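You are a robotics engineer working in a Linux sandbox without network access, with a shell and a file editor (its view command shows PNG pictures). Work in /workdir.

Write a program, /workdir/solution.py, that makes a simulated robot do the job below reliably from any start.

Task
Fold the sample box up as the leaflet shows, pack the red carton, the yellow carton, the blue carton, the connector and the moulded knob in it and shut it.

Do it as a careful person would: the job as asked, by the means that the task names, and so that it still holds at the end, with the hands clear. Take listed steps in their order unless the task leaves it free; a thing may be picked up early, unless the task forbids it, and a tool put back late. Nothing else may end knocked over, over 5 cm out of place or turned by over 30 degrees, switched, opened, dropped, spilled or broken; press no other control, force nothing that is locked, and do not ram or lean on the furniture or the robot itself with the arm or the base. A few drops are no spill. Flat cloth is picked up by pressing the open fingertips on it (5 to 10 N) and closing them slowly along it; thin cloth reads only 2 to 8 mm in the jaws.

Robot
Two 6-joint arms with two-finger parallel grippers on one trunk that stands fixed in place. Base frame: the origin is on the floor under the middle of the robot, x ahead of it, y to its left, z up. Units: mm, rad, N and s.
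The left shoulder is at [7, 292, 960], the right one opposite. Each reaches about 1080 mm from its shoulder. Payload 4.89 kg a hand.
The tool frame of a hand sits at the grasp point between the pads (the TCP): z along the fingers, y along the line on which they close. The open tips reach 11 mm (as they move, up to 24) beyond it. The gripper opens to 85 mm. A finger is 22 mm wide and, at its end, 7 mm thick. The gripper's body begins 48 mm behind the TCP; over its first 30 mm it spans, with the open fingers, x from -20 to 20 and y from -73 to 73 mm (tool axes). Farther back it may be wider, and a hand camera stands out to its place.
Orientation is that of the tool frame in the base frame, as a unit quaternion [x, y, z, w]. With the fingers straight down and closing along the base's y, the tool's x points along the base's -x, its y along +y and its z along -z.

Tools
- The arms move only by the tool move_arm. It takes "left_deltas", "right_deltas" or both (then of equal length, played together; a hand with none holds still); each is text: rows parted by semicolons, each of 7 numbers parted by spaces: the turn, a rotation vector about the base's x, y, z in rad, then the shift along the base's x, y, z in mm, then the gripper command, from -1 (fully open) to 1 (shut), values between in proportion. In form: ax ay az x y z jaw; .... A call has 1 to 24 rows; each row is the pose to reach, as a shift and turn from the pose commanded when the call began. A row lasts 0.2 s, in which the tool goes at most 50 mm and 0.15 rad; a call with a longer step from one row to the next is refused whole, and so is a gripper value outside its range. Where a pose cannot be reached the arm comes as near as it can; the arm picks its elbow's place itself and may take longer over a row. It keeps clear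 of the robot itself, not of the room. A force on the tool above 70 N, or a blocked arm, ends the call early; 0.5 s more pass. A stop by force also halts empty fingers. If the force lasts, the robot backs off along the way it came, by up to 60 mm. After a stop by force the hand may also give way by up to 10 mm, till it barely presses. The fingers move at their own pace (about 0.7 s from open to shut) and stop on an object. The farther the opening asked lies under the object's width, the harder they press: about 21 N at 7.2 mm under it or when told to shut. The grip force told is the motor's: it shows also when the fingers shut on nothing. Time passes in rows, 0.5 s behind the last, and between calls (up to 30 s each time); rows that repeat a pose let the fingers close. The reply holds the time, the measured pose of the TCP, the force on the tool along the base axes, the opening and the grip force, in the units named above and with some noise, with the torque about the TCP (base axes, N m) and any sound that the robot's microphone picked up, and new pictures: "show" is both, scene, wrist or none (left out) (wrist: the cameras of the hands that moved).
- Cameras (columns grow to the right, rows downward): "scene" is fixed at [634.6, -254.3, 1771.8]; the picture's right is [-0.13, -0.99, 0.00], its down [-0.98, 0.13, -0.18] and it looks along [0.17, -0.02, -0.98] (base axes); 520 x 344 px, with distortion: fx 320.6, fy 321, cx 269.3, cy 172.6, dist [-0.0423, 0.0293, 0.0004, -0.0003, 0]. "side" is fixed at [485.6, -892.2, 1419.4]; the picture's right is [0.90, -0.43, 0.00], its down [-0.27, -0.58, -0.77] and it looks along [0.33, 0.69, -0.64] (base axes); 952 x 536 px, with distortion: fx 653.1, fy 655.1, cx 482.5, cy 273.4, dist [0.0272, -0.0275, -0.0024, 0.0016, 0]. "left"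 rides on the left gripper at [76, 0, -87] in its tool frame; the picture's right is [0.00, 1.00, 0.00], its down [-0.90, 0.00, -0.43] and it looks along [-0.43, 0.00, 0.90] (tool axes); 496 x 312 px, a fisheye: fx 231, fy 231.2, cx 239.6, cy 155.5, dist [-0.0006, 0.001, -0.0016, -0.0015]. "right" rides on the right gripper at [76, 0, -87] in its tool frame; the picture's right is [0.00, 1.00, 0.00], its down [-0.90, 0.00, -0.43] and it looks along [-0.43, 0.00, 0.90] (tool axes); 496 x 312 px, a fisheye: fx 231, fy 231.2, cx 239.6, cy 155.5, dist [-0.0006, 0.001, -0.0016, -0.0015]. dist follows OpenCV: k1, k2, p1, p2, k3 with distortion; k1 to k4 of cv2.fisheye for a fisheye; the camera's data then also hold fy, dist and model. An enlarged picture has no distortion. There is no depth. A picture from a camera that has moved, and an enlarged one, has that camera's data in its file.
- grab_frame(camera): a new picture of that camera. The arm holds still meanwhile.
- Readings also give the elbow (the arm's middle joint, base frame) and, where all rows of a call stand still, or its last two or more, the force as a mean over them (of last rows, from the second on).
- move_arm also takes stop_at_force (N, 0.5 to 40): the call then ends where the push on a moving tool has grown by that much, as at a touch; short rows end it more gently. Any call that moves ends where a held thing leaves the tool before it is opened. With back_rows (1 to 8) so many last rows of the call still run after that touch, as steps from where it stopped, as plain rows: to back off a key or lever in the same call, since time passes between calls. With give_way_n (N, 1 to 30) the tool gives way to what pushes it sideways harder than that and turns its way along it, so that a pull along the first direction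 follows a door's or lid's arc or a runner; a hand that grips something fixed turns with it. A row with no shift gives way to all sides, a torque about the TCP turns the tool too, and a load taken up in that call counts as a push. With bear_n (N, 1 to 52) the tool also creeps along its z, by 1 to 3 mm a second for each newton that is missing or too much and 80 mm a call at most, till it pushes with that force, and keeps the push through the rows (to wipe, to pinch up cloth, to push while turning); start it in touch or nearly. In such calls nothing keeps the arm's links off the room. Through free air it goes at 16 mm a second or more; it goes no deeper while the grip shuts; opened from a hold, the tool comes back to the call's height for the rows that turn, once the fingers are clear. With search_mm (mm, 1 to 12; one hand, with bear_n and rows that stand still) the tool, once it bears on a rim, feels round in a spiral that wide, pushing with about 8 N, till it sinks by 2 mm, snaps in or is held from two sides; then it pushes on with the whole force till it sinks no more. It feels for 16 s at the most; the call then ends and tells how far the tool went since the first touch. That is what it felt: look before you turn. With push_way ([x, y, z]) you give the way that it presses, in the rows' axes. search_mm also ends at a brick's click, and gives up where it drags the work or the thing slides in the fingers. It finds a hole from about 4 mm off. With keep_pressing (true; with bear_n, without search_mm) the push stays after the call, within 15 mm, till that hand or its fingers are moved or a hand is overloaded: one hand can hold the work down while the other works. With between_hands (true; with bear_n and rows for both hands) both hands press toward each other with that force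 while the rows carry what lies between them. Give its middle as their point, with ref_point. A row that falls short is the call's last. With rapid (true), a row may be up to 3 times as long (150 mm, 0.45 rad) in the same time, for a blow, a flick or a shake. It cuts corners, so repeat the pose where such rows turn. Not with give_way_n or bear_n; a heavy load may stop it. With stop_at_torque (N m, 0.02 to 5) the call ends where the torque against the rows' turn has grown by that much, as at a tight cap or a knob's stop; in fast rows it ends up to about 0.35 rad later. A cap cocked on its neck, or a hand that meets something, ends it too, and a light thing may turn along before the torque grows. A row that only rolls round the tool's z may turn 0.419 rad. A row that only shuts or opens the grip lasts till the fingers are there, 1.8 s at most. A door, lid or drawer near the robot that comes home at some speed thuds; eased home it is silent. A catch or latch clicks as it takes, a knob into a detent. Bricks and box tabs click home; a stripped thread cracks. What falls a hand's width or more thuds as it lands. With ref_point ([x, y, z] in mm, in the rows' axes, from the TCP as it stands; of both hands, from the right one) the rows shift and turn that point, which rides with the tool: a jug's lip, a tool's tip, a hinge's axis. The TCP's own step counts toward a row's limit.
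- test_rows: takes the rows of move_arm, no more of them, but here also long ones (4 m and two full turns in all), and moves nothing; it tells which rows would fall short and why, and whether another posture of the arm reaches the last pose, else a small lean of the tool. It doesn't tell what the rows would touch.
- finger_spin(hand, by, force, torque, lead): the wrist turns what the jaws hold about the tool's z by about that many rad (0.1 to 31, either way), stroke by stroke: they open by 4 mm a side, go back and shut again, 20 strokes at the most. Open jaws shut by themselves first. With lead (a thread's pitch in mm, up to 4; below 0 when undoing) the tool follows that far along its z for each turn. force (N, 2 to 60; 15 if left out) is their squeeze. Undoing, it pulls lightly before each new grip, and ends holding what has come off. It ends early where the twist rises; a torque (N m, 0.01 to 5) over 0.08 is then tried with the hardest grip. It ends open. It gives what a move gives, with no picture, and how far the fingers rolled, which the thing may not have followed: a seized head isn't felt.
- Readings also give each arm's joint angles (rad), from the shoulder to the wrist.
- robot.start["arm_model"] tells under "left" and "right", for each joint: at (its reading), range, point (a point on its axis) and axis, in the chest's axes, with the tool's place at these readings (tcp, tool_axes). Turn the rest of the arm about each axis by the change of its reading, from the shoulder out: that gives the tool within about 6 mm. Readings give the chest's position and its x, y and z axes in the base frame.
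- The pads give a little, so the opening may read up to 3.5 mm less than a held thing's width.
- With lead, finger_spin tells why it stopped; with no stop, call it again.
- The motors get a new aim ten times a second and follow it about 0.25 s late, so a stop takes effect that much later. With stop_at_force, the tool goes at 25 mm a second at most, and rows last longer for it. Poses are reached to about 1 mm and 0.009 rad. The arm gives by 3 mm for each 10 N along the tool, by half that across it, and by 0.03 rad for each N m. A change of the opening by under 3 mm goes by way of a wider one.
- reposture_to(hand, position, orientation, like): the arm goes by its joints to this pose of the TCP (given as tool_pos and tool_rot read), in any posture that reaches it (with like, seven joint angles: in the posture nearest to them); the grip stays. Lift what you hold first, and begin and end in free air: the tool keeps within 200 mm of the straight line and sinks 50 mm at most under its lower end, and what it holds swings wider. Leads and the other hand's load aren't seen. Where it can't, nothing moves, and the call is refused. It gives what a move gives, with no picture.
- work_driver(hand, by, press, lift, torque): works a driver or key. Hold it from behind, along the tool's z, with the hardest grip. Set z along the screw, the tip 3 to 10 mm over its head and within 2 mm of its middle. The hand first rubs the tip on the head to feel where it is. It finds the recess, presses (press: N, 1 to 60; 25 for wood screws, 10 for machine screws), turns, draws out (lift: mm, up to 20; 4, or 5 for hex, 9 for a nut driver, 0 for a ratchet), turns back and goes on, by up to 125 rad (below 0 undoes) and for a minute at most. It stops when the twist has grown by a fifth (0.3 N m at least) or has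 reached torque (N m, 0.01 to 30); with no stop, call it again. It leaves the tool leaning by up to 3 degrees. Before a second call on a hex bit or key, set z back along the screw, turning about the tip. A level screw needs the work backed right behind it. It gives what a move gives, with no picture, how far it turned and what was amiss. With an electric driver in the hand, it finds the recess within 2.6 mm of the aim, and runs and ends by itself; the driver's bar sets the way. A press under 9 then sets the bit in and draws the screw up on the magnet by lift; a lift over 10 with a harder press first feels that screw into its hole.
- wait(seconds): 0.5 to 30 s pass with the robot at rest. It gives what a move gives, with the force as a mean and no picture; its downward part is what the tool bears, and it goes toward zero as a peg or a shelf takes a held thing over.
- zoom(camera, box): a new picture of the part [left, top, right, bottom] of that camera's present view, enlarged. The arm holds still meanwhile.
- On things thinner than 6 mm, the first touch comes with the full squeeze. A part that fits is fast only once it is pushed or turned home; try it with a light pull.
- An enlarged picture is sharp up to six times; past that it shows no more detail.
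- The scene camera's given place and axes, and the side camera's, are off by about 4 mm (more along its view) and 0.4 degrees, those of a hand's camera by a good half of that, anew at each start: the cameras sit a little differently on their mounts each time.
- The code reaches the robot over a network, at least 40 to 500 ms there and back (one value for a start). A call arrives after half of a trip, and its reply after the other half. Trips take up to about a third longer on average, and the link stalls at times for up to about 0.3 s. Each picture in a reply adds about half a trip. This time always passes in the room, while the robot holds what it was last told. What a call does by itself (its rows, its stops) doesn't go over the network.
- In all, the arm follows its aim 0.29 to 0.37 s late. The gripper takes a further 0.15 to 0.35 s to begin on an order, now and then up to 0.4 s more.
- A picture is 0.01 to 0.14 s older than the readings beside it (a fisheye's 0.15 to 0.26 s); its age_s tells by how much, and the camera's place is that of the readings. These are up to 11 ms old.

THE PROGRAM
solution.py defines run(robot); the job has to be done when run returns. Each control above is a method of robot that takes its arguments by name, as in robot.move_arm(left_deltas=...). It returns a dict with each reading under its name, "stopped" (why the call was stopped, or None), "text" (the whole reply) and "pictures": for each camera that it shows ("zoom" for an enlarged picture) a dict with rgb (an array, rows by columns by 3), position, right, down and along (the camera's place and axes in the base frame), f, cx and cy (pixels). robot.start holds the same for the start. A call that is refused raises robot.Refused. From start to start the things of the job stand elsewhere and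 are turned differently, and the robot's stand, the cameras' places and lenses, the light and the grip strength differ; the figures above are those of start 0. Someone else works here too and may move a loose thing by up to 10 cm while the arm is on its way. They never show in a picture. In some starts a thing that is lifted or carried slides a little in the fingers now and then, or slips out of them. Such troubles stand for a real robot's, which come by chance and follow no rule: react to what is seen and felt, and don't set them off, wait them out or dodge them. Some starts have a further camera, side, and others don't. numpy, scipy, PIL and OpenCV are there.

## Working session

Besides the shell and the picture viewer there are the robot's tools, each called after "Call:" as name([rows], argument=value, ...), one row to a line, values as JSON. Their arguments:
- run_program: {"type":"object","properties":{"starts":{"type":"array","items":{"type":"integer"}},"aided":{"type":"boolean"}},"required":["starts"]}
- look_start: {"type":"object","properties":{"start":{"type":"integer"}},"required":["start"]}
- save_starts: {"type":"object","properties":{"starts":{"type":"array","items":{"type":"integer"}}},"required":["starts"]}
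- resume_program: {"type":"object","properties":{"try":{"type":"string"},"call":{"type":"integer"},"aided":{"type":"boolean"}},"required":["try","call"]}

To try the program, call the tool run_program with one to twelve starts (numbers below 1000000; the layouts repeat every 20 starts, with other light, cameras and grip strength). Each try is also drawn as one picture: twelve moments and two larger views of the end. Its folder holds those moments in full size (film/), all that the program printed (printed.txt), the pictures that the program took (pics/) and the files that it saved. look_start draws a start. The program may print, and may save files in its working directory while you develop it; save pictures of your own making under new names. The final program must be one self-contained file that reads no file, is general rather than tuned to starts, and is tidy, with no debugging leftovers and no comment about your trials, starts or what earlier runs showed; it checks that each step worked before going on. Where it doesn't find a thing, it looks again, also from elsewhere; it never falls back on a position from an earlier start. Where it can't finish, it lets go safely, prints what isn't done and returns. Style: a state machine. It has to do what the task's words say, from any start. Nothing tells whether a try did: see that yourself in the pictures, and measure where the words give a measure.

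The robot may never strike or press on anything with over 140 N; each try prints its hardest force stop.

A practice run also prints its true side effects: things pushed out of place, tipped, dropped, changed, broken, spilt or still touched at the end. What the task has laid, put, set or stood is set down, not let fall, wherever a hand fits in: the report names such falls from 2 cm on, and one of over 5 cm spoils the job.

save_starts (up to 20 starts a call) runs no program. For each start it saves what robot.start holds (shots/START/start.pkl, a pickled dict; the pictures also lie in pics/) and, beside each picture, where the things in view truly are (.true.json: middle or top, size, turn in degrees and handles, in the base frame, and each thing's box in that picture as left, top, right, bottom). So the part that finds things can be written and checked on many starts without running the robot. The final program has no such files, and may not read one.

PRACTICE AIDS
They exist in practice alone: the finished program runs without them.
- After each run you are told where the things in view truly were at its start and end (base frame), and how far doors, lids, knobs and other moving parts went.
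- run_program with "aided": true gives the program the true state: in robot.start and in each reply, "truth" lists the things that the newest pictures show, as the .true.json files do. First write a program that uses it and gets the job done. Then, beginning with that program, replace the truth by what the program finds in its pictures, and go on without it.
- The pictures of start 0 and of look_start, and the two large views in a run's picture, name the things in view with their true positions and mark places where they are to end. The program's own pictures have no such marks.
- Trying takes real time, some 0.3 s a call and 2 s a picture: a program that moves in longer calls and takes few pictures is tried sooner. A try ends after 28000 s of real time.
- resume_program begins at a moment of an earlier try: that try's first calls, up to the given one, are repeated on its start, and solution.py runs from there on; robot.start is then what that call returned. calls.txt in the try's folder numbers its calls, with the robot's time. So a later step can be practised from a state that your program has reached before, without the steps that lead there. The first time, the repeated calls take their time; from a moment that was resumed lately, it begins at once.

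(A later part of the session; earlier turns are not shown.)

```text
start 19: the program ran to its end; ended at 794 s after 246 calls; force stops 0; side effects: none; picture: runs/042_start19/film.png
truly, at the start (base frame, mm): sample box middle [759.0, -222.0, 741.0], turned -117.0 degrees; red carton middle [872.0, -517.0, 748.0], turned 36.0 degrees; sample box inside top [761.0, -223.0, 743.0], turned -117.0 degrees; yellow carton middle [784.0, -484.0, 748.0], turned -94.0 degrees; blue carton middle [972.0, -502.0, 748.0], turned -1.0 degrees; connector middle [912.0, -39.0, 748.0], turned -151.0 degrees; moulded knob middle [832.0, -61.0, 748.0], turned -173.0 degrees; sample box right front ear middle [634.0, -278.0, 741.0], turned to -0.0 degrees (shut 90.0, open 0.0); sample box right side middle [711.0, -318.0, 741.0], turned to 0.0 degrees (shut 90.0, open 0.0); sample box left front ear middle [731.0, -88.0, 741.0], turned to -0.0 degrees (shut 90.0, open 0.0); sample box inner wall middle [642.0, -162.0, 741.0], turned to 0.0 degrees (shut 90.0, open 0.0); sample box wall top middle [662.0, -173.0, 741.0], turned to -0.0 degrees (shut 90.0, open 0.0); sample box front wall middle [684.0, -184.0, 741.0], turned to -0.0 degrees (shut 90.0, open 0.0); black thumb nut middle [812.0, 264.0, 754.0], turned 180.0 degrees
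truly, at the end (base frame, mm): sample box middle [761.0, -172.0, 741.0], turned 90.0 degrees; red carton middle [739.0, -120.0, 751.0], turned 91.0 degrees; sample box inside top [759.0, -172.0, 743.0], turned 90.0 degrees; yellow carton middle [739.0, -172.0, 751.0], turned 91.0 degrees; blue carton middle [741.0, -221.0, 751.0], turned 91.0 degrees; connector middle [786.0, -144.0, 751.0], turned -89.0 degrees; moulded knob middle [784.0, -211.0, 751.0], turned 158.0 degrees; sample box left lid wing middle [757.0, -254.0, 767.0], turned to 91.2 degrees (shut 90.0, open 0.0); sample box right lid wing middle [756.0, -90.0, 767.0], turned to 89.5 degrees (shut 90.0, open 0.0); sample box left back ear middle [700.0, -236.0, 762.0], turned to 89.3 degrees (shut 90.0, open 0.0); sample box left side middle [762.0, -259.0, 762.0], turned to 89.5 degrees (shut 90.0, open 0.0); sample box right back ear middle [700.0, -109.0, 762.0], turned to 89.3 degrees (shut 90.0, open 0.0); sample box right side middle [760.0, -85.0, 762.0], turned to 89.5 degrees (shut 90.0, open 0.0); sample box lid middle [754.0, -172.0, 782.0], turned to 93.1 degrees (shut 90.0, open 0.0); sample box back wall middle [696.0, -172.0, 762.0], turned to 86.9 degrees (shut 90.0, open 0.0); sample box right front ear middle [821.0, -111.0, 762.0], turned to 89.5 degrees (shut 90.0, open 0.0)
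truly, parts that move: sample box right front ear turns from 90 (shut) to 0 (open) degrees: -0 at the start, -5.2 to 137.4 on the way, 89.5 at the end; sample box right side turns from 90 (shut) to 0 (open) degrees: 0 at the start, 0 to 136.8 on the way, 89.5 at the end; sample box left front ear turns from 90 (shut) to 0 (open) degrees: -0 at the start, -7.5 to 138.9 on the way, 89.5 at the end; sample box inner wall turns from 90 (shut) to 0 (open) degrees: 0 at the start, 0 to 122.6 on the way, 98.8 at the end; sample box wall top turns from 90 (shut) to 0 (open) degrees: -0 at the start, -0 to 89.6 on the way, 80.1 at the end; sample box front wall turns from 90 (shut) to 0 (open) degrees: -0 at the start, -0.1 to 91.8 on the way, 89.4 at the end; sample box back wall turns from 90 (shut) to 0 (open) degrees: -0 at the start, -0.1 to 90.6 on the way, 86.9 at the end; sample box left side turns from 90 (shut) to 0 (open) degrees: 0 at the start, -0.2 to 137.8 on the way, 89.5 at the end
The box is folded, packed and shut.

start 8: the program ran to its end; ended at 704 s after 247 calls; force stops 0; side effects: none; picture: runs/042_start8/film.png
truly, at the start (base frame, mm): sample box middle [744.0, -184.0, 741.0], turned -94.0 degrees; red carton middle [942.0, -517.0, 748.0], turned -93.0 degrees; sample box inside top [745.0, -184.0, 743.0], turned -94.0 degrees; yellow carton middle [650.0, -349.0, 748.0], turned -66.0 degrees; blue carton middle [853.0, -366.0, 748.0], turned -17.0 degrees; connector middle [943.0, -33.0, 748.0], turned 4.0 degrees; moulded knob middle [761.0, 34.0, 748.0], turned 83.0 degrees; sample box left front ear middle [665.0, -71.0, 741.0], turned to -0.0 degrees (shut 90.0, open 0.0); sample box right front ear middle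 [650.0, -285.0, 741.0], turned to -0.0 degrees (shut 90.0, open 0.0); sample box left side middle [752.0, -77.0, 741.0], turned to 0.0 degrees (shut 90.0, open 0.0); sample box inner wall middle [612.0, -175.0, 741.0], turned to 0.0 degrees (shut 90.0, open 0.0); sample box wall top middle [635.0, -176.0, 741.0], turned to -0.0 degrees (shut 90.0, open 0.0); sample box right side middle [736.0, -291.0, 741.0], turned to 0.0 degrees (shut 90.0, open 0.0); sample box front wall middle [659.0, -178.0, 741.0], turned to -0.0 degrees (shut 90.0, open 0.0); sample box right back ear middle [820.0, -297.0, 741.0], turned to 0.0 degrees (shut 90.0, open 0.0); sample box left back ear middle [835.0, -84.0, 741.0], turned to 0.0 degrees (shut 90.0, open 0.0)
truly, at the end (base frame, mm): sample box middle [762.0, -170.0, 741.0], turned 89.0 degrees; red carton middle [744.0, -124.0, 751.0], turned 88.0 degrees; sample box inside top [761.0, -170.0, 743.0], turned 89.0 degrees; yellow carton middle [743.0, -168.0, 751.0], turned 89.0 degrees; blue carton middle [745.0, -218.0, 751.0], turned 90.0 degrees; connector middle [789.0, -144.0, 751.0], turned 88.0 degrees; moulded knob middle [788.0, -210.0, 751.0], turned 53.0 degrees; sample box left lid wing middle [757.0, -252.0, 768.0], turned to 87.2 degrees (shut 90.0, open 0.0); sample box right lid wing middle [759.0, -88.0, 768.0], turned to 90.5 degrees (shut 90.0, open 0.0); sample box left side middle [762.0, -256.0, 762.0], turned to 89.2 degrees (shut 90.0, open 0.0); sample box left back ear middle [701.0, -232.0, 762.0], turned to 89.2 degrees (shut 90.0, open 0.0); sample box right back ear middle [702.0, -106.0, 762.0], turned to 89.2 degrees (shut 90.0, open 0.0); sample box right side middle [763.0, -83.0, 762.0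], turned to 89.3 degrees (shut 90.0, open 0.0); sample box lid middle [755.0, -170.0, 783.0], turned to 92.7 degrees (shut 90.0, open 0.0); sample box back wall middle [697.0, -169.0, 762.0], turned to 86.8 degrees (shut 90.0, open 0.0); sample box left front ear middle [823.0, -231.0, 762.0], turned to 89.5 degrees (shut 90.0, open 0.0)
truly, parts that move: sample box left front ear turns from 90 (shut) to 0 (open) degrees: -0 at the start, -7.7 to 143 on the way, 89.5 at the end; sample box right front ear turns from 90 (shut) to 0 (open) degrees: -0 at the start, -10.9 to 139.5 on the way, 89.5 at the end; sample box left side turns from 90 (shut) to 0 (open) degrees: 0 at the start, -0.2 to 138 on the way, 89.2 at the end; sample box inner wall turns from 90 (shut) to 0 (open) degrees: 0 at the start, 0 to 110 on the way, 96.6 at the end; sample box wall top turns from 90 (shut) to 0 (open) degrees: -0 at the start, -0 to 90.5 on the way, 82.3 at the end; sample box right side turns from 90 (shut) to 0 (open) degrees: 0 at the start, -0.1 to 139.5 on the way, 89.3 at the end; sample box front wall turns from 90 (shut) to 0 (open) degrees: -0 at the start, -1 to 90.7 on the way, 89.3 at the end; sample box right back ear turns from 90 (shut) to 0 (open) degrees: 0 at the start, -10.9 to 143.8 on the way, 89.2 at the end
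The box is folded, packed and shut.

start 9: the program ran to its end; ended at 738 s after 260 calls; force stops 0; side effects: none; picture: runs/042_start9/film.png
truly, at the start (base frame, mm): sample box middle [809.0, -279.0, 741.0], turned -86.0 degrees; red carton middle [885.0, -553.0, 748.0], turned -89.0 degrees; sample box inside top [811.0, -279.0, 743.0], turned -86.0 degrees; yellow carton middle [793.0, -528.0, 748.0], turned 176.0 degrees; blue carton middle [865.0, -454.0, 748.0], turned 109.0 degrees; connector middle [1034.0, -114.0, 748.0], turned 61.0 degrees; moulded knob middle [836.0, 54.0, 748.0], turned -164.0 degrees; sample box right front ear middle [731.0, -392.0, 741.0], turned to -0.0 degrees (shut 90.0, open 0.0); sample box inner wall middle [677.0, -289.0, 741.0], turned to 0.0 degrees (shut 90.0, open 0.0); sample box wall top middle [700.0, -287.0, 741.0], turned to -0.0 degrees (shut 90.0, open 0.0); sample box front wall middle [724.0, -285.0, 741.0], turned to -0.0 degrees (shut 90.0, open 0.0); sample box left front ear middle [715.0, -179.0, 741.0], turned to -0.0 degrees (shut 90.0, open 0.0); sample box right side middle [817.0, -386.0, 741.0], turned to 0.0 degrees (shut 90.0, open 0.0)
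truly, at the end (base frame, mm): sample box middle [759.0, -169.0, 741.0], turned 90.0 degrees; red carton middle [740.0, -122.0, 751.0], turned 90.0 degrees; sample box inside top [758.0, -169.0, 743.0], turned 90.0 degrees; yellow carton middle [742.0, -173.0, 751.0], turned -90.0 degrees; blue carton middle [741.0, -220.0, 751.0], turned -90.0 degrees; connector middle [784.0, -142.0, 751.0], turned 90.0 degrees; moulded knob middle [784.0, -209.0, 751.0], turned 167.0 degrees; sample box right lid wing middle [755.0, -87.0, 768.0], turned to 88.9 degrees (shut 90.0, open 0.0); sample box left lid wing middle [755.0, -252.0, 768.0], turned to 88.1 degrees (shut 90.0, open 0.0); sample box right back ear middle [698.0, -106.0, 762.0], turned to 89.2 degrees (shut 90.0, open 0.0); sample box left back ear middle [698.0, -233.0, 762.0], turned to 89.2 degrees (shut 90.0, open 0.0); sample box right side middle [759.0, -83.0, 762.0], turned to 89.1 degrees (shut 90.0, open 0.0); sample box left side middle [759.0, -256.0, 762.0], turned to 89.1 degrees (shut 90.0, open 0.0); sample box lid middle [752.0, -169.0, 783.0], turned to 92.7 degrees (shut 90.0, open 0.0); sample box back wall middle [694.0, -169.0, 762.0], turned to 86.8 degrees (shut 90.0, open 0.0); sample box right front ear middle [820.0, -108.0, 762.0], turned to 89.5 degrees (shut 90.0, open 0.0)
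truly, parts that move: sample box right front ear turns from 90 (shut) to 0 (open) degrees: -0 at the start, -7.1 to 141 on the way, 89.5 at the end; sample box inner wall turns from 90 (shut) to 0 (open) degrees: 0 at the start, 0 to 121.9 on the way, 98.2 at the end; sample box wall top turns from 90 (shut) to 0 (open) degrees: -0 at the start, -0 to 89.7 on the way, 80.7 at the end; sample box front wall turns from 90 (shut) to 0 (open) degrees: -0 at the start, -0 to 91.6 on the way, 89.3 at the end; sample box left front ear turns from 90 (shut) to 0 (open) degrees: -0 at the start, -8.3 to 138.8 on the way, 89.5 at the end; sample box right side turns from 90 (shut) to 0 (open) degrees: 0 at the start, -0.1 to 137.7 on the way, 89.1 at the end; sample box back wall turns from 90 (shut) to 0 (open) degrees: -0 at the start, -0.2 to 90.6 on the way, 86.8 at the end; sample box left side turns from 90 (shut) to 0 (open) degrees: 0 at the start, -0.3 to 138.2 on the way, 89.1 at the end
The box is folded, packed and shut.

start 11: the program ran to its end; ended at 684 s after 247 calls; force stops 0; side effects: none; picture: runs/042_start11/film.png
truly, at the start (base frame, mm): sample box middle [746.0, -198.0, 741.0], turned -105.0 degrees; red carton middle [849.0, -392.0, 748.0], turned -39.0 degrees; sample box inside top [748.0, -199.0, 743.0], turned -105.0 degrees; yellow carton middle [919.0, -407.0, 748.0], turned -94.0 degrees; blue carton middle [687.0, -493.0, 748.0], turned -179.0 degrees; connector middle [754.0, 22.0, 748.0], turned 46.0 degrees; moulded knob middle [666.0, 25.0, 748.0], turned 123.0 degrees; sample box left front ear middle [690.0, -73.0, 741.0], turned to -0.0 degrees (shut 90.0, open 0.0); black thumb nut middle [812.0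, 314.0, 754.0], turned 180.0 degrees; spacer sleeve middle [863.0, 264.0, 756.0], turned -90.0 degrees; sample box left side middle [773.0, -95.0, 741.0], turned to 0.0 degrees (shut 90.0, open 0.0); spacer sleeve middle [863.0, 318.0, 756.0], turned -90.0 degrees; sample box right front ear middle [636.0, -280.0, 741.0], turned to -0.0 degrees (shut 90.0, open 0.0); black thumb nut middle [812.0, 375.0, 754.0], turned 180.0 degrees; sample box inner wall middle [619.0, -165.0, 741.0], turned to 0.0 degrees (shut 90.0, open 0.0); short brush strip middle [920.0, 290.0, 779.0], turned -90.0 degrees
truly, at the end (base frame, mm): sample box middle [759.0, -171.0, 741.0], turned 90.0 degrees; red carton middle [738.0, -131.0, 751.0], turned 90.0 degrees; sample box inside top [757.0, -171.0, 743.0], turned 90.0 degrees; yellow carton middle [738.0, -174.0, 751.0], turned -89.0 degrees; blue carton middle [741.0, -220.0, 751.0], turned -89.0 degrees; connector middle [779.0, -142.0, 751.0], turned 91.0 degrees; moulded knob middle [785.0, -214.0, 751.0], turned 94.0 degrees; sample box left lid wing middle [754.0, -253.0, 768.0], turned to 92.8 degrees (shut 90.0, open 0.0); sample box right lid wing middle [754.0, -89.0, 768.0], turned to 89.5 degrees (shut 90.0, open 0.0); sample box left back ear middle [698.0, -235.0, 762.0], turned to 89.2 degrees (shut 90.0, open 0.0); sample box left side middle [759.0, -258.0, 762.0], turned to 89.1 degrees (shut 90.0, open 0.0); sample box right side middle [758.0, -85.0, 762.0], turned to 89.1 degrees (shut 90.0, open 0.0); sample box right back ear middle [697.0, -108.0, 762.0], turned to 89.2 degrees (shut 90.0, open 0.0); sample box lid middle [751.0, -171.0, 783.0], turned to 92.3 degrees (shut 90.0, open 0.0); sample box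 back wall middle [693.0, -172.0, 762.0], turned to 86.8 degrees (shut 90.0, open 0.0); sample box left front ear middle [820.0, -232.0, 762.0], turned to 89.5 degrees (shut 90.0, open 0.0)
truly, parts that move: sample box left front ear turns from 90 (shut) to 0 (open) degrees: -0 at the start, -3.3 to 144.4 on the way, 89.5 at the end; sample box left side turns from 90 (shut) to 0 (open) degrees: 0 at the start, -0.2 to 135.9 on the way, 89.1 at the end; sample box right front ear turns from 90 (shut) to 0 (open) degrees: -0 at the start, -2.3 to 136.1 on the way, 89.5 at the end; sample box inner wall turns from 90 (shut) to 0 (open) degrees: 0 at the start, 0 to 123.4 on the way, 99.4 at the end; sample box right side turns from 90 (shut) to 0 (open) degrees: 0 at the start, 0 to 135.4 on the way, 89.1 at the end; sample box front wall turns from 90 (shut) to 0 (open) degrees: -0 at the start, -0.1 to 91.7 on the way, 89.4 at the end; sample box back wall turns from 90 (shut) to 0 (open) degrees: -0 at the start, -0.3 to 90.6 on the way, 86.8 at the end; sample box wall top turns from 90 (shut) to 0 (open) degrees: -0 at the start, -0 to 89.4 on the way, 79.4 at the end
Trouble in raising the back wall: the box seems to have moved
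The box is folded, packed and shut.

start 12: the program ran to its end; ended at 747 s after 243 calls; force stops 0; side effects: none; picture: runs/042_start12/film.png
truly, at the start (base frame, mm): sample box middle [787.0, -258.0, 741.0], turned -101.0 degrees; red carton middle [832.0, -524.0, 748.0], turned -10.0 degrees; sample box inside top [789.0, -258.0, 743.0], turned -101.0 degrees; yellow carton middle [920.0, -451.0, 748.0], turned -162.0 degrees; blue carton middle [738.0, -463.0, 748.0], turned 61.0 degrees; connector middle [775.0, 19.0, 748.0], turned 135.0 degrees; moulded knob middle [896.0, -25.0, 748.0], turned -145.0 degrees; sample box right front ear middle [682.0, -346.0, 741.0], turned to -0.0 degrees (shut 90.0, open 0.0); sample box inner wall middle [658.0, -233.0, 741.0], turned to 0.0 degrees (shut 90.0, open 0.0); sample box wall top middle [681.0, -237.0, 741.0], turned to -0.0 degrees (shut 90.0, open 0.0); sample box front wall middle [704.0, -242.0, 741.0], turned to -0.0 degrees (shut 90.0, open 0.0); sample box left front ear middle [723.0, -136.0, 741.0], turned to -0.0 degrees (shut 90.0, open 0.0); sample box right side middle [767.0, -363.0, 741.0], turned to 0.0 degrees (shut 90.0, open 0.0); black thumb nut middle [812.0, 264.0, 754.0], turned -180.0 degrees; sample box left side middle [808.0, -153.0, 741.0], turned to 0.0 degrees (shut 90.0, open 0.0); spacer sleeve middle [863.0, 214.0, 756.0], turned -90.0 degrees
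truly, at the end (base frame, mm): sample box middle [762.0, -173.0, 741.0], turned 90.0 degrees; red carton middle [743.0, -124.0, 751.0], turned 90.0 degrees; sample box inside top [760.0, -173.0, 743.0], turned 90.0 degrees; yellow carton middle [746.0, -175.0, 751.0], turned -90.0 degrees; blue carton middle [745.0, -221.0, 751.0], turned 91.0 degrees; connector middle [787.0, -144.0, 751.0], turned -90.0 degrees; moulded knob middle [787.0, -214.0, 751.0], turned -174.0 degrees; sample box right lid wing middle [758.0, -90.0, 770.0], turned to 88.1 degrees (shut 90.0, open 0.0); sample box left lid wing middle [758.0, -255.0, 770.0], turned to 90.7 degrees (shut 90.0, open 0.0); sample box right side middle [762.0, -86.0, 762.0], turned to 89.4 degrees (shut 90.0, open 0.0); sample box left back ear middle [701.0, -236.0, 762.0], turned to 89.2 degrees (shut 90.0, open 0.0); sample box right back ear middle [701.0, -110.0, 762.0], turned to 89.3 degrees (shut 90.0, open 0.0); sample box left side middle [763.0, -260.0, 762.0], turned to 89.4 degrees (shut 90.0, open 0.0); sample box lid middle [755.0, -173.0, 785.0], turned to 90.9 degrees (shut 90.0, open 0.0); sample box back wall middle [697.0, -173.0, 762.0], turned to 86.7 degrees (shut 90.0, open 0.0); sample box right front ear middle [823.0, -112.0, 762.0], turned to 89.5 degrees (shut 90.0, open 0.0)
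truly, parts that move: sample box right front ear turns from 90 (shut) to 0 (open) degrees: -0 at the start, -9 to 137.2 on the way, 89.5 at the end; sample box inner wall turns from 90 (shut) to 0 (open) degrees: 0 at the start, 0 to 122 on the way, 98.6 at the end; sample box wall top turns from 90 (shut) to 0 (open) degrees: -0 at the start, -0 to 89.5 on the way, 80.3 at the end; sample box front wall turns from 90 (shut) to 0 (open) degrees: -0 at the start, -0.1 to 91.8 on the way, 89.4 at the end; sample box left front ear turns from 90 (shut) to 0 (open) degrees: -0 at the start, -10.5 to 144.3 on the way, 89.5 at the end; sample box right side turns from 90 (shut) to 0 (open) degrees: 0 at the start, 0 to 138.6 on the way, 89.4 at the end; sample box left side turns from 90 (shut) to 0 (open) degrees: 0 at the start, -0.3 to 139.2 on the way, 89.4 at the end; sample box back wall turns from 90 (shut) to 0 (open) degrees: -0 at the start, -0.2 to 90.6 on the way, 86.7 at the end
The box is folded, packed and shut.

start 13: the program ran to its end; ended at 670 s after 251 calls; force stops 0; side effects: none; picture: runs/042_start13/film.png
truly, at the start (base frame, mm): sample box middle [741.0, -268.0, 741.0], turned -83.0 degrees; red carton middle [785.0, -449.0, 748.0], turned -39.0 degrees; sample box inside top [743.0, -267.0, 743.0], turned -83.0 degrees; yellow carton middle [858.0, -424.0, 748.0], turned 36.0 degrees; blue carton middle [965.0, -403.0, 748.0], turned -79.0 degrees; connector middle [730.0, -20.0, 748.0], turned 37.0 degrees; moulded knob middle [801.0, 34.0, 748.0], turned 103.0 degrees; sample box right front ear middle [669.0, -384.0, 741.0], turned to -0.0 degrees (shut 90.0, open 0.0); sample box right side middle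 [755.0, -374.0, 741.0], turned to 0.0 degrees (shut 90.0, open 0.0); sample box inner wall middle [610.0, -284.0, 741.0], turned to -0.0 degrees (shut 90.0, open 0.0); sample box wall top middle [633.0, -281.0, 741.0], turned to -0.0 degrees (shut 90.0, open 0.0); sample box front wall middle [657.0, -278.0, 741.0], turned to -0.0 degrees (shut 90.0, open 0.0); sample box left front ear middle [642.0, -172.0, 741.0], turned to -0.0 degrees (shut 90.0, open 0.0); sample box left side middle [728.0, -161.0, 741.0], turned to 0.0 degrees (shut 90.0, open 0.0); sample box right back ear middle [838.0, -363.0, 741.0], turned to 0.0 degrees (shut 90.0, open 0.0); black thumb nut middle [812.0, 314.0, 754.0], turned 180.0 degrees
truly, at the end (base frame, mm): sample box middle [760.0, -170.0, 741.0], turned 90.0 degrees; red carton middle [739.0, -123.0, 751.0], turned 90.0 degrees; sample box inside top [758.0, -170.0, 743.0], turned 90.0 degrees; yellow carton middle [740.0, -170.0, 751.0], turned 90.0 degrees; blue carton middle [741.0, -217.0, 751.0], turned 90.0 degrees; connector middle [782.0, -141.0, 751.0], turned 90.0 degrees; moulded knob middle [783.0, -210.0, 751.0], turned 73.0 degrees; sample box left lid wing middle [755.0, -252.0, 767.0], turned to 89.4 degrees (shut 90.0, open 0.0); sample box right lid wing middle [755.0, -88.0, 767.0], turned to 88.0 degrees (shut 90.0, open 0.0); sample box left back ear middle [699.0, -233.0, 762.0], turned to 89.3 degrees (shut 90.0, open 0.0); sample box left side middle [760.0, -257.0, 762.0], turned to 89.4 degrees (shut 90.0, open 0.0); sample box right side middle [760.0, -83.0, 762.0], turned to 89.4 degrees (shut 90.0, open 0.0); sample box right back ear middle [699.0, -107.0, 762.0], turned to 89.3 degrees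 (shut 90.0, open 0.0); sample box lid middle [752.0, -170.0, 782.0], turned to 93.8 degrees (shut 90.0, open 0.0); sample box back wall middle [694.0, -170.0, 762.0], turned to 86.9 degrees (shut 90.0, open 0.0); sample box right front ear middle [821.0, -109.0, 762.0], turned to 89.5 degrees (shut 90.0, open 0.0)
truly, parts that move: sample box right front ear turns from 90 (shut) to 0 (open) degrees: -0 at the start, -8.5 to 138.7 on the way, 89.5 at the end; sample box right side turns from 90 (shut) to 0 (open) degrees: 0 at the start, 0 to 138.4 on the way, 89.4 at the end; sample box inner wall turns from 90 (shut) to 0 (open) degrees: -0 at the start, -0 to 122.5 on the way, 98.9 at the end; sample box wall top turns from 90 (shut) to 0 (open) degrees: -0 at the start, -0 to 89.3 on the way, 79.9 at the end; sample box front wall turns from 90 (shut) to 0 (open) degrees: -0 at the start, -0.1 to 91.7 on the way, 89.4 at the end; sample box left front ear turns from 90 (shut) to 0 (open) degrees: -0 at the start, -7.3 to 139.4 on the way, 89.5 at the end; sample box left side turns from 90 (shut) to 0 (open) degrees: 0 at the start, -0.3 to 137.8 on the way, 89.4 at the end; sample box right back ear turns from 90 (shut) to 0 (open) degrees: 0 at the start, -8.5 to 145.2 on the way, 89.3 at the end
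The box is folded, packed and shut.

start 16: the program ran to its end; ended at 669 s after 245 calls; force stops 0; side effects: none; picture: runs/042_start16/film.png
truly, at the start (base frame, mm): sample box middle [775.0, -209.0, 741.0], turned -97.0 degrees; red carton middle [843.0, -492.0, 748.0], turned 126.0 degrees; sample box inside top [777.0, -209.0, 743.0], turned -97.0 degrees; yellow carton middle [684.0, -392.0, 748.0], turned -104.0 degrees; blue carton middle [861.0, -414.0, 748.0], turned 7.0 degrees; connector middle [717.0, 12.0, 748.0], turned -41.0 degrees; moulded knob middle [923.0, -58.0, 748.0], turned 165.0 degrees; sample box right front ear middle [677.0, -305.0, 741.0], turned to -0.0 degrees (shut 90.0, open 0.0); sample box left front ear middle [703.0, -92.0, 741.0], turned to -0.0 degrees (shut 90.0, open 0.0); sample box right side middle [762.0, -315.0, 741.0], turned to 0.0 degrees (shut 90.0, open 0.0); sample box inner wall middle [644.0, -193.0, 741.0], turned to 0.0 degrees (shut 90.0, open 0.0); sample box wall top middle [668.0, -196.0, 741.0], turned to -0.0 degrees (shut 90.0, open 0.0); sample box left side middle [788.0, -102.0, 741.0], turned to 0.0 degrees (shut 90.0, open 0.0); sample box front wall middle [691.0, -199.0, 741.0], turned to -0.0 degrees (shut 90.0, open 0.0); sample box right back ear middle [846.0, -325.0, 741.0], turned to 0.0 degrees (shut 90.0, open 0.0)
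truly, at the end (base frame, mm): sample box middle [760.0, -171.0, 741.0], turned 90.0 degrees; red carton middle [739.0, -125.0, 751.0], turned -90.0 degrees; sample box inside top [759.0, -171.0, 743.0], turned 90.0 degrees; yellow carton middle [741.0, -171.0, 751.0], turned -90.0 degrees; blue carton middle [741.0, -220.0, 751.0], turned 90.0 degrees; connector middle [784.0, -145.0, 751.0], turned 90.0 degrees; moulded knob middle [783.0, -209.0, 751.0], turned 136.0 degrees; sample box left lid wing middle [756.0, -253.0, 767.0], turned to 90.7 degrees (shut 90.0, open 0.0); sample box right lid wing middle [755.0, -88.0, 767.0], turned to 87.2 degrees (shut 90.0, open 0.0); sample box left back ear middle [700.0, -235.0, 762.0], turned to 89.3 degrees (shut 90.0, open 0.0); sample box left side middle [761.0, -258.0, 762.0], turned to 89.3 degrees (shut 90.0, open 0.0); sample box right side middle [760.0, -84.0, 762.0], turned to 89.3 degrees (shut 90.0, open 0.0); sample box right back ear middle [699.0, -108.0, 762.0], turned to 89.3 degrees (shut 90.0, open 0.0); sample box lid middle [753.0, -171.0, 782.0], turned to 93.7 degrees (shut 90.0, open 0.0); sample box back wall middle [695.0, -171.0, 762.0], turned to 86.9 degrees (shut 90.0, open 0.0); sample box left front ear middle [821.0, -232.0, 762.0], turned to 89.5 degrees (shut 90.0, open 0.0)
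truly, parts that move: sample box right front ear turns from 90 (shut) to 0 (open) degrees: -0 at the start, -13.1 to 140.3 on the way, 89.5 at the end; sample box left front ear turns from 90 (shut) to 0 (open) degrees: -0 at the start, -9.8 to 139.2 on the way, 89.5 at the end; sample box right side turns from 90 (shut) to 0 (open) degrees: 0 at the start, -0.1 to 140.6 on the way, 89.3 at the end; sample box inner wall turns from 90 (shut) to 0 (open) degrees: 0 at the start, 0 to 109.4 on the way, 94.4 at the end; sample box wall top turns from 90 (shut) to 0 (open) degrees: -0 at the start, -0 to 90.7 on the way, 84.6 at the end; sample box left side turns from 90 (shut) to 0 (open) degrees: 0 at the start, -0.2 to 139 on the way, 89.3 at the end; sample box front wall turns from 90 (shut) to 0 (open) degrees: -0 at the start, -0.1 to 91.3 on the way, 89.3 at the end; sample box right back ear turns from 90 (shut) to 0 (open) degrees: 0 at the start, -13.1 to 144.5 on the way, 89.3 at the end
The box is folded, packed and shut.

start 17: the program ran to its end; ended at 810 s after 273 calls; force stops 0; side effects: none; picture: runs/042_start17/film.png
truly, at the start (base frame, mm): sample box middle [779.0, -195.0, 741.0], turned -98.0 degrees; red carton middle [966.0, -483.0, 748.0], turned 134.0 degrees; sample box inside top [781.0, -195.0, 743.0], turned -98.0 degrees; yellow carton middle [852.0, -369.0, 748.0], turned 16.0 degrees; blue carton middle [634.0, -397.0, 748.0], turned -112.0 degrees; connector middle [927.0, -50.0, 748.0], turned 100.0 degrees; moulded knob middle [857.0, -13.0, 748.0], turned -24.0 degrees; sample box right front ear middle [679.0, -289.0, 741.0], turned to -0.0 degrees (shut 90.0, open 0.0); sample box right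 side middle [764.0, -301.0, 741.0], turned to 0.0 degrees (shut 90.0, open 0.0); sample box right back ear middle [848.0, -312.0, 741.0], turned to 0.0 degrees (shut 90.0, open 0.0); sample box wall top middle [672.0, -180.0, 741.0], turned to -0.0 degrees (shut 90.0, open 0.0); sample box front wall middle [695.0, -183.0, 741.0], turned to -0.0 degrees (shut 90.0, open 0.0); sample box inner wall middle [648.0, -176.0, 741.0], turned to 0.0 degrees (shut 90.0, open 0.0); sample box left front ear middle [708.0, -77.0, 741.0], turned to -0.0 degrees (shut 90.0, open 0.0); sample box right lid wing middle [931.0, -314.0, 741.0], turned to 0.0 degrees (shut 90.0, open 0.0); sample box back wall middle [863.0, -206.0, 741.0], turned to -0.0 degrees (shut 90.0, open 0.0)
truly, at the end (base frame, mm): sample box middle [758.0, -171.0, 741.0], turned 90.0 degrees; red carton middle [737.0, -122.0, 751.0], turned -90.0 degrees; sample box inside top [756.0, -171.0, 743.0], turned 90.0 degrees; yellow carton middle [739.0, -171.0, 751.0], turned 90.0 degrees; blue carton middle [738.0, -229.0, 751.0], turned -90.0 degrees; connector middle [781.0, -142.0, 751.0], turned 90.0 degrees; moulded knob middle [782.0, -210.0, 751.0], turned -54.0 degrees; sample box left lid wing middle [754.0, -253.0, 766.0], turned to 90.0 degrees (shut 90.0, open 0.0); sample box right lid wing middle [752.0, -89.0, 766.0], turned to 88.6 degrees (shut 90.0, open 0.0); sample box left side middle [759.0, -258.0, 762.0], turned to 89.5 degrees (shut 90.0, open 0.0); sample box left back ear middle [697.0, -235.0, 762.0], turned to 89.3 degrees (shut 90.0, open 0.0); sample box right side middle [757.0, -84.0, 762.0], turned to 89.5 degrees (shut 90.0, open 0.0); sample box right back ear middle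 [696.0, -108.0, 762.0], turned to 89.3 degrees (shut 90.0, open 0.0); sample box lid middle [751.0, -171.0, 781.0], turned to 94.6 degrees (shut 90.0, open 0.0); sample box back wall middle [693.0, -171.0, 762.0], turned to 87.0 degrees (shut 90.0, open 0.0); sample box left front ear middle [819.0, -231.0, 762.0], turned to 89.5 degrees (shut 90.0, open 0.0)
truly, parts that move: sample box right front ear turns from 90 (shut) to 0 (open) degrees: -0 at the start, -9.6 to 140.5 on the way, 89.5 at the end; sample box right side turns from 90 (shut) to 0 (open) degrees: 0 at the start, -0.1 to 138.9 on the way, 89.5 at the end; sample box right back ear turns from 90 (shut) to 0 (open) degrees: 0 at the start, -9.6 to 143.3 on the way, 89.3 at the end; sample box wall top turns from 90 (shut) to 0 (open) degrees: -0 at the start, -0 to 91.8 on the way, 82.1 at the end; sample box front wall turns from 90 (shut) to 0 (open) degrees: -0 at the start, -0.1 to 91 on the way, 89.3 at the end; sample box inner wall turns from 90 (shut) to 0 (open) degrees: 0 at the start, 0 to 114.3 on the way, 96.8 at the end; sample box left front ear turns from 90 (shut) to 0 (open) degrees: -0 at the start, -7.5 to 138.2 on the way, 89.5 at the end; sample box right lid wing turns from 90 (shut) to 0 (open) degrees: 0 at the start, 0 to 153 on the way, 88.6 at the end
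Trouble in locking the front wall: the tabs have not clicked home
The box is folded, packed and shut.

start 18: the program ran to its end; ended at 654 s after 246 calls; force stops 0; side effects: none; picture: runs/042_start18/film.png
truly, at the start (base frame, mm): sample box middle [761.0, -170.0, 741.0], turned -80.0 degrees; red carton middle [827.0, -418.0, 748.0], turned 134.0 degrees; sample box inside top [763.0, -170.0, 743.0], turned -80.0 degrees; yellow carton middle [730.0, -435.0, 748.0], turned -158.0 degrees; blue carton middle [920.0, -506.0, 748.0], turned -55.0 degrees; connector middle [756.0, 82.0, 748.0], turned 128.0 degrees; moulded knob middle [640.0, 8.0, 748.0], turned -28.0 degrees; sample box right front ear middle [696.0, -291.0, 741.0], turned to -0.0 degrees (shut 90.0, open 0.0); sample box right side middle [780.0, -276.0, 741.0], turned to 0.0 degrees (shut 90.0, open 0.0); sample box inner wall middle [631.0, -194.0, 741.0], turned to 0.0 degrees (shut 90.0, open 0.0); sample box wall top middle [654.0, -190.0, 741.0], turned to -0.0 degrees (shut 90.0, open 0.0); sample box front wall middle [678.0, -186.0, 741.0], turned to -0.0 degrees (shut 90.0, open 0.0); sample box left front ear middle [657.0, -81.0, 741.0], turned to -0.0 degrees (shut 90.0, open 0.0); sample box right back ear middle [863.0, -260.0, 741.0], turned to 0.0 degrees (shut 90.0, open 0.0); sample box left side middle [741.0, -65.0, 741.0], turned to 0.0 degrees (shut 90.0, open 0.0); sample box left back ear middle [824.0, -50.0, 741.0], turned to 0.0 degrees (shut 90.0, open 0.0)
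truly, at the end (base frame, mm): sample box middle [759.0, -169.0, 741.0], turned 90.0 degrees; red carton middle [738.0, -123.0, 751.0], turned -90.0 degrees; sample box inside top [758.0, -169.0, 743.0], turned 90.0 degrees; blue carton middle [739.0, -219.0, 751.0], turned 90.0 degrees; connector middle [782.0, -140.0, 751.0], turned -90.0 degrees; moulded knob middle [782.0, -208.0, 751.0], turned -58.0 degrees; sample box right lid wing middle [755.0, -87.0, 766.0], turned to 88.6 degrees (shut 90.0, open 0.0); sample box left lid wing middle [754.0, -251.0, 766.0], turned to 91.5 degrees (shut 90.0, open 0.0); sample box right back ear middle [699.0, -106.0, 762.0], turned to 89.3 degrees (shut 90.0, open 0.0); sample box left side middle [759.0, -256.0, 762.0], turned to 89.4 degrees (shut 90.0, open 0.0); sample box right side middle [760.0, -83.0, 762.0], turned to 89.4 degrees (shut 90.0, open 0.0); sample box left back ear middle [698.0, -233.0, 762.0], turned to 89.3 degrees (shut 90.0, open 0.0); sample box lid middle [752.0, -169.0, 781.0], turned to 94.5 degrees (shut 90.0, open 0.0); sample box back wall middle [694.0, -169.0, 762.0], turned to 87.0 degrees (shut 90.0, open 0.0); sample box left front ear middle [820.0, -230.0, 762.0], turned to 89.5 degrees (shut 90.0, open 0.0); sample box right front ear middle [820.0, -108.0, 762.0], turned to 89.5 degrees (shut 90.0, open 0.0)
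truly, parts that move: sample box right front ear turns from 90 (shut) to 0 (open) degrees: -0 at the start, -9.1 to 141.8 on the way, 89.5 at the end; sample box right side turns from 90 (shut) to 0 (open) degrees: 0 at the start, 0 to 138.7 on the way, 89.4 at the end; sample box inner wall turns from 90 (shut) to 0 (open) degrees: 0 at the start, 0 to 121.7 on the way, 99.1 at the end; sample box wall top turns from 90 (shut) to 0 (open) degrees: -0 at the start, -0 to 89.8 on the way, 79.7 at the end; sample box front wall turns from 90 (shut) to 0 (open) degrees: -0 at the start, -0.1 to 91.5 on the way, 89.4 at the end; sample box left front ear turns from 90 (shut) to 0 (open) degrees: -0 at the start, -6.9 to 139.6 on the way, 89.5 at the end; sample box right back ear turns from 90 (shut) to 0 (open) degrees: 0 at the start, -9.1 to 142 on the way, 89.3 at the end; sample box left side turns from 90 (shut) to 0 (open) degrees: 0 at the start, -0.1 to 137.6 on the way, 89.4 at the end
The box is folded, packed and shut.
```

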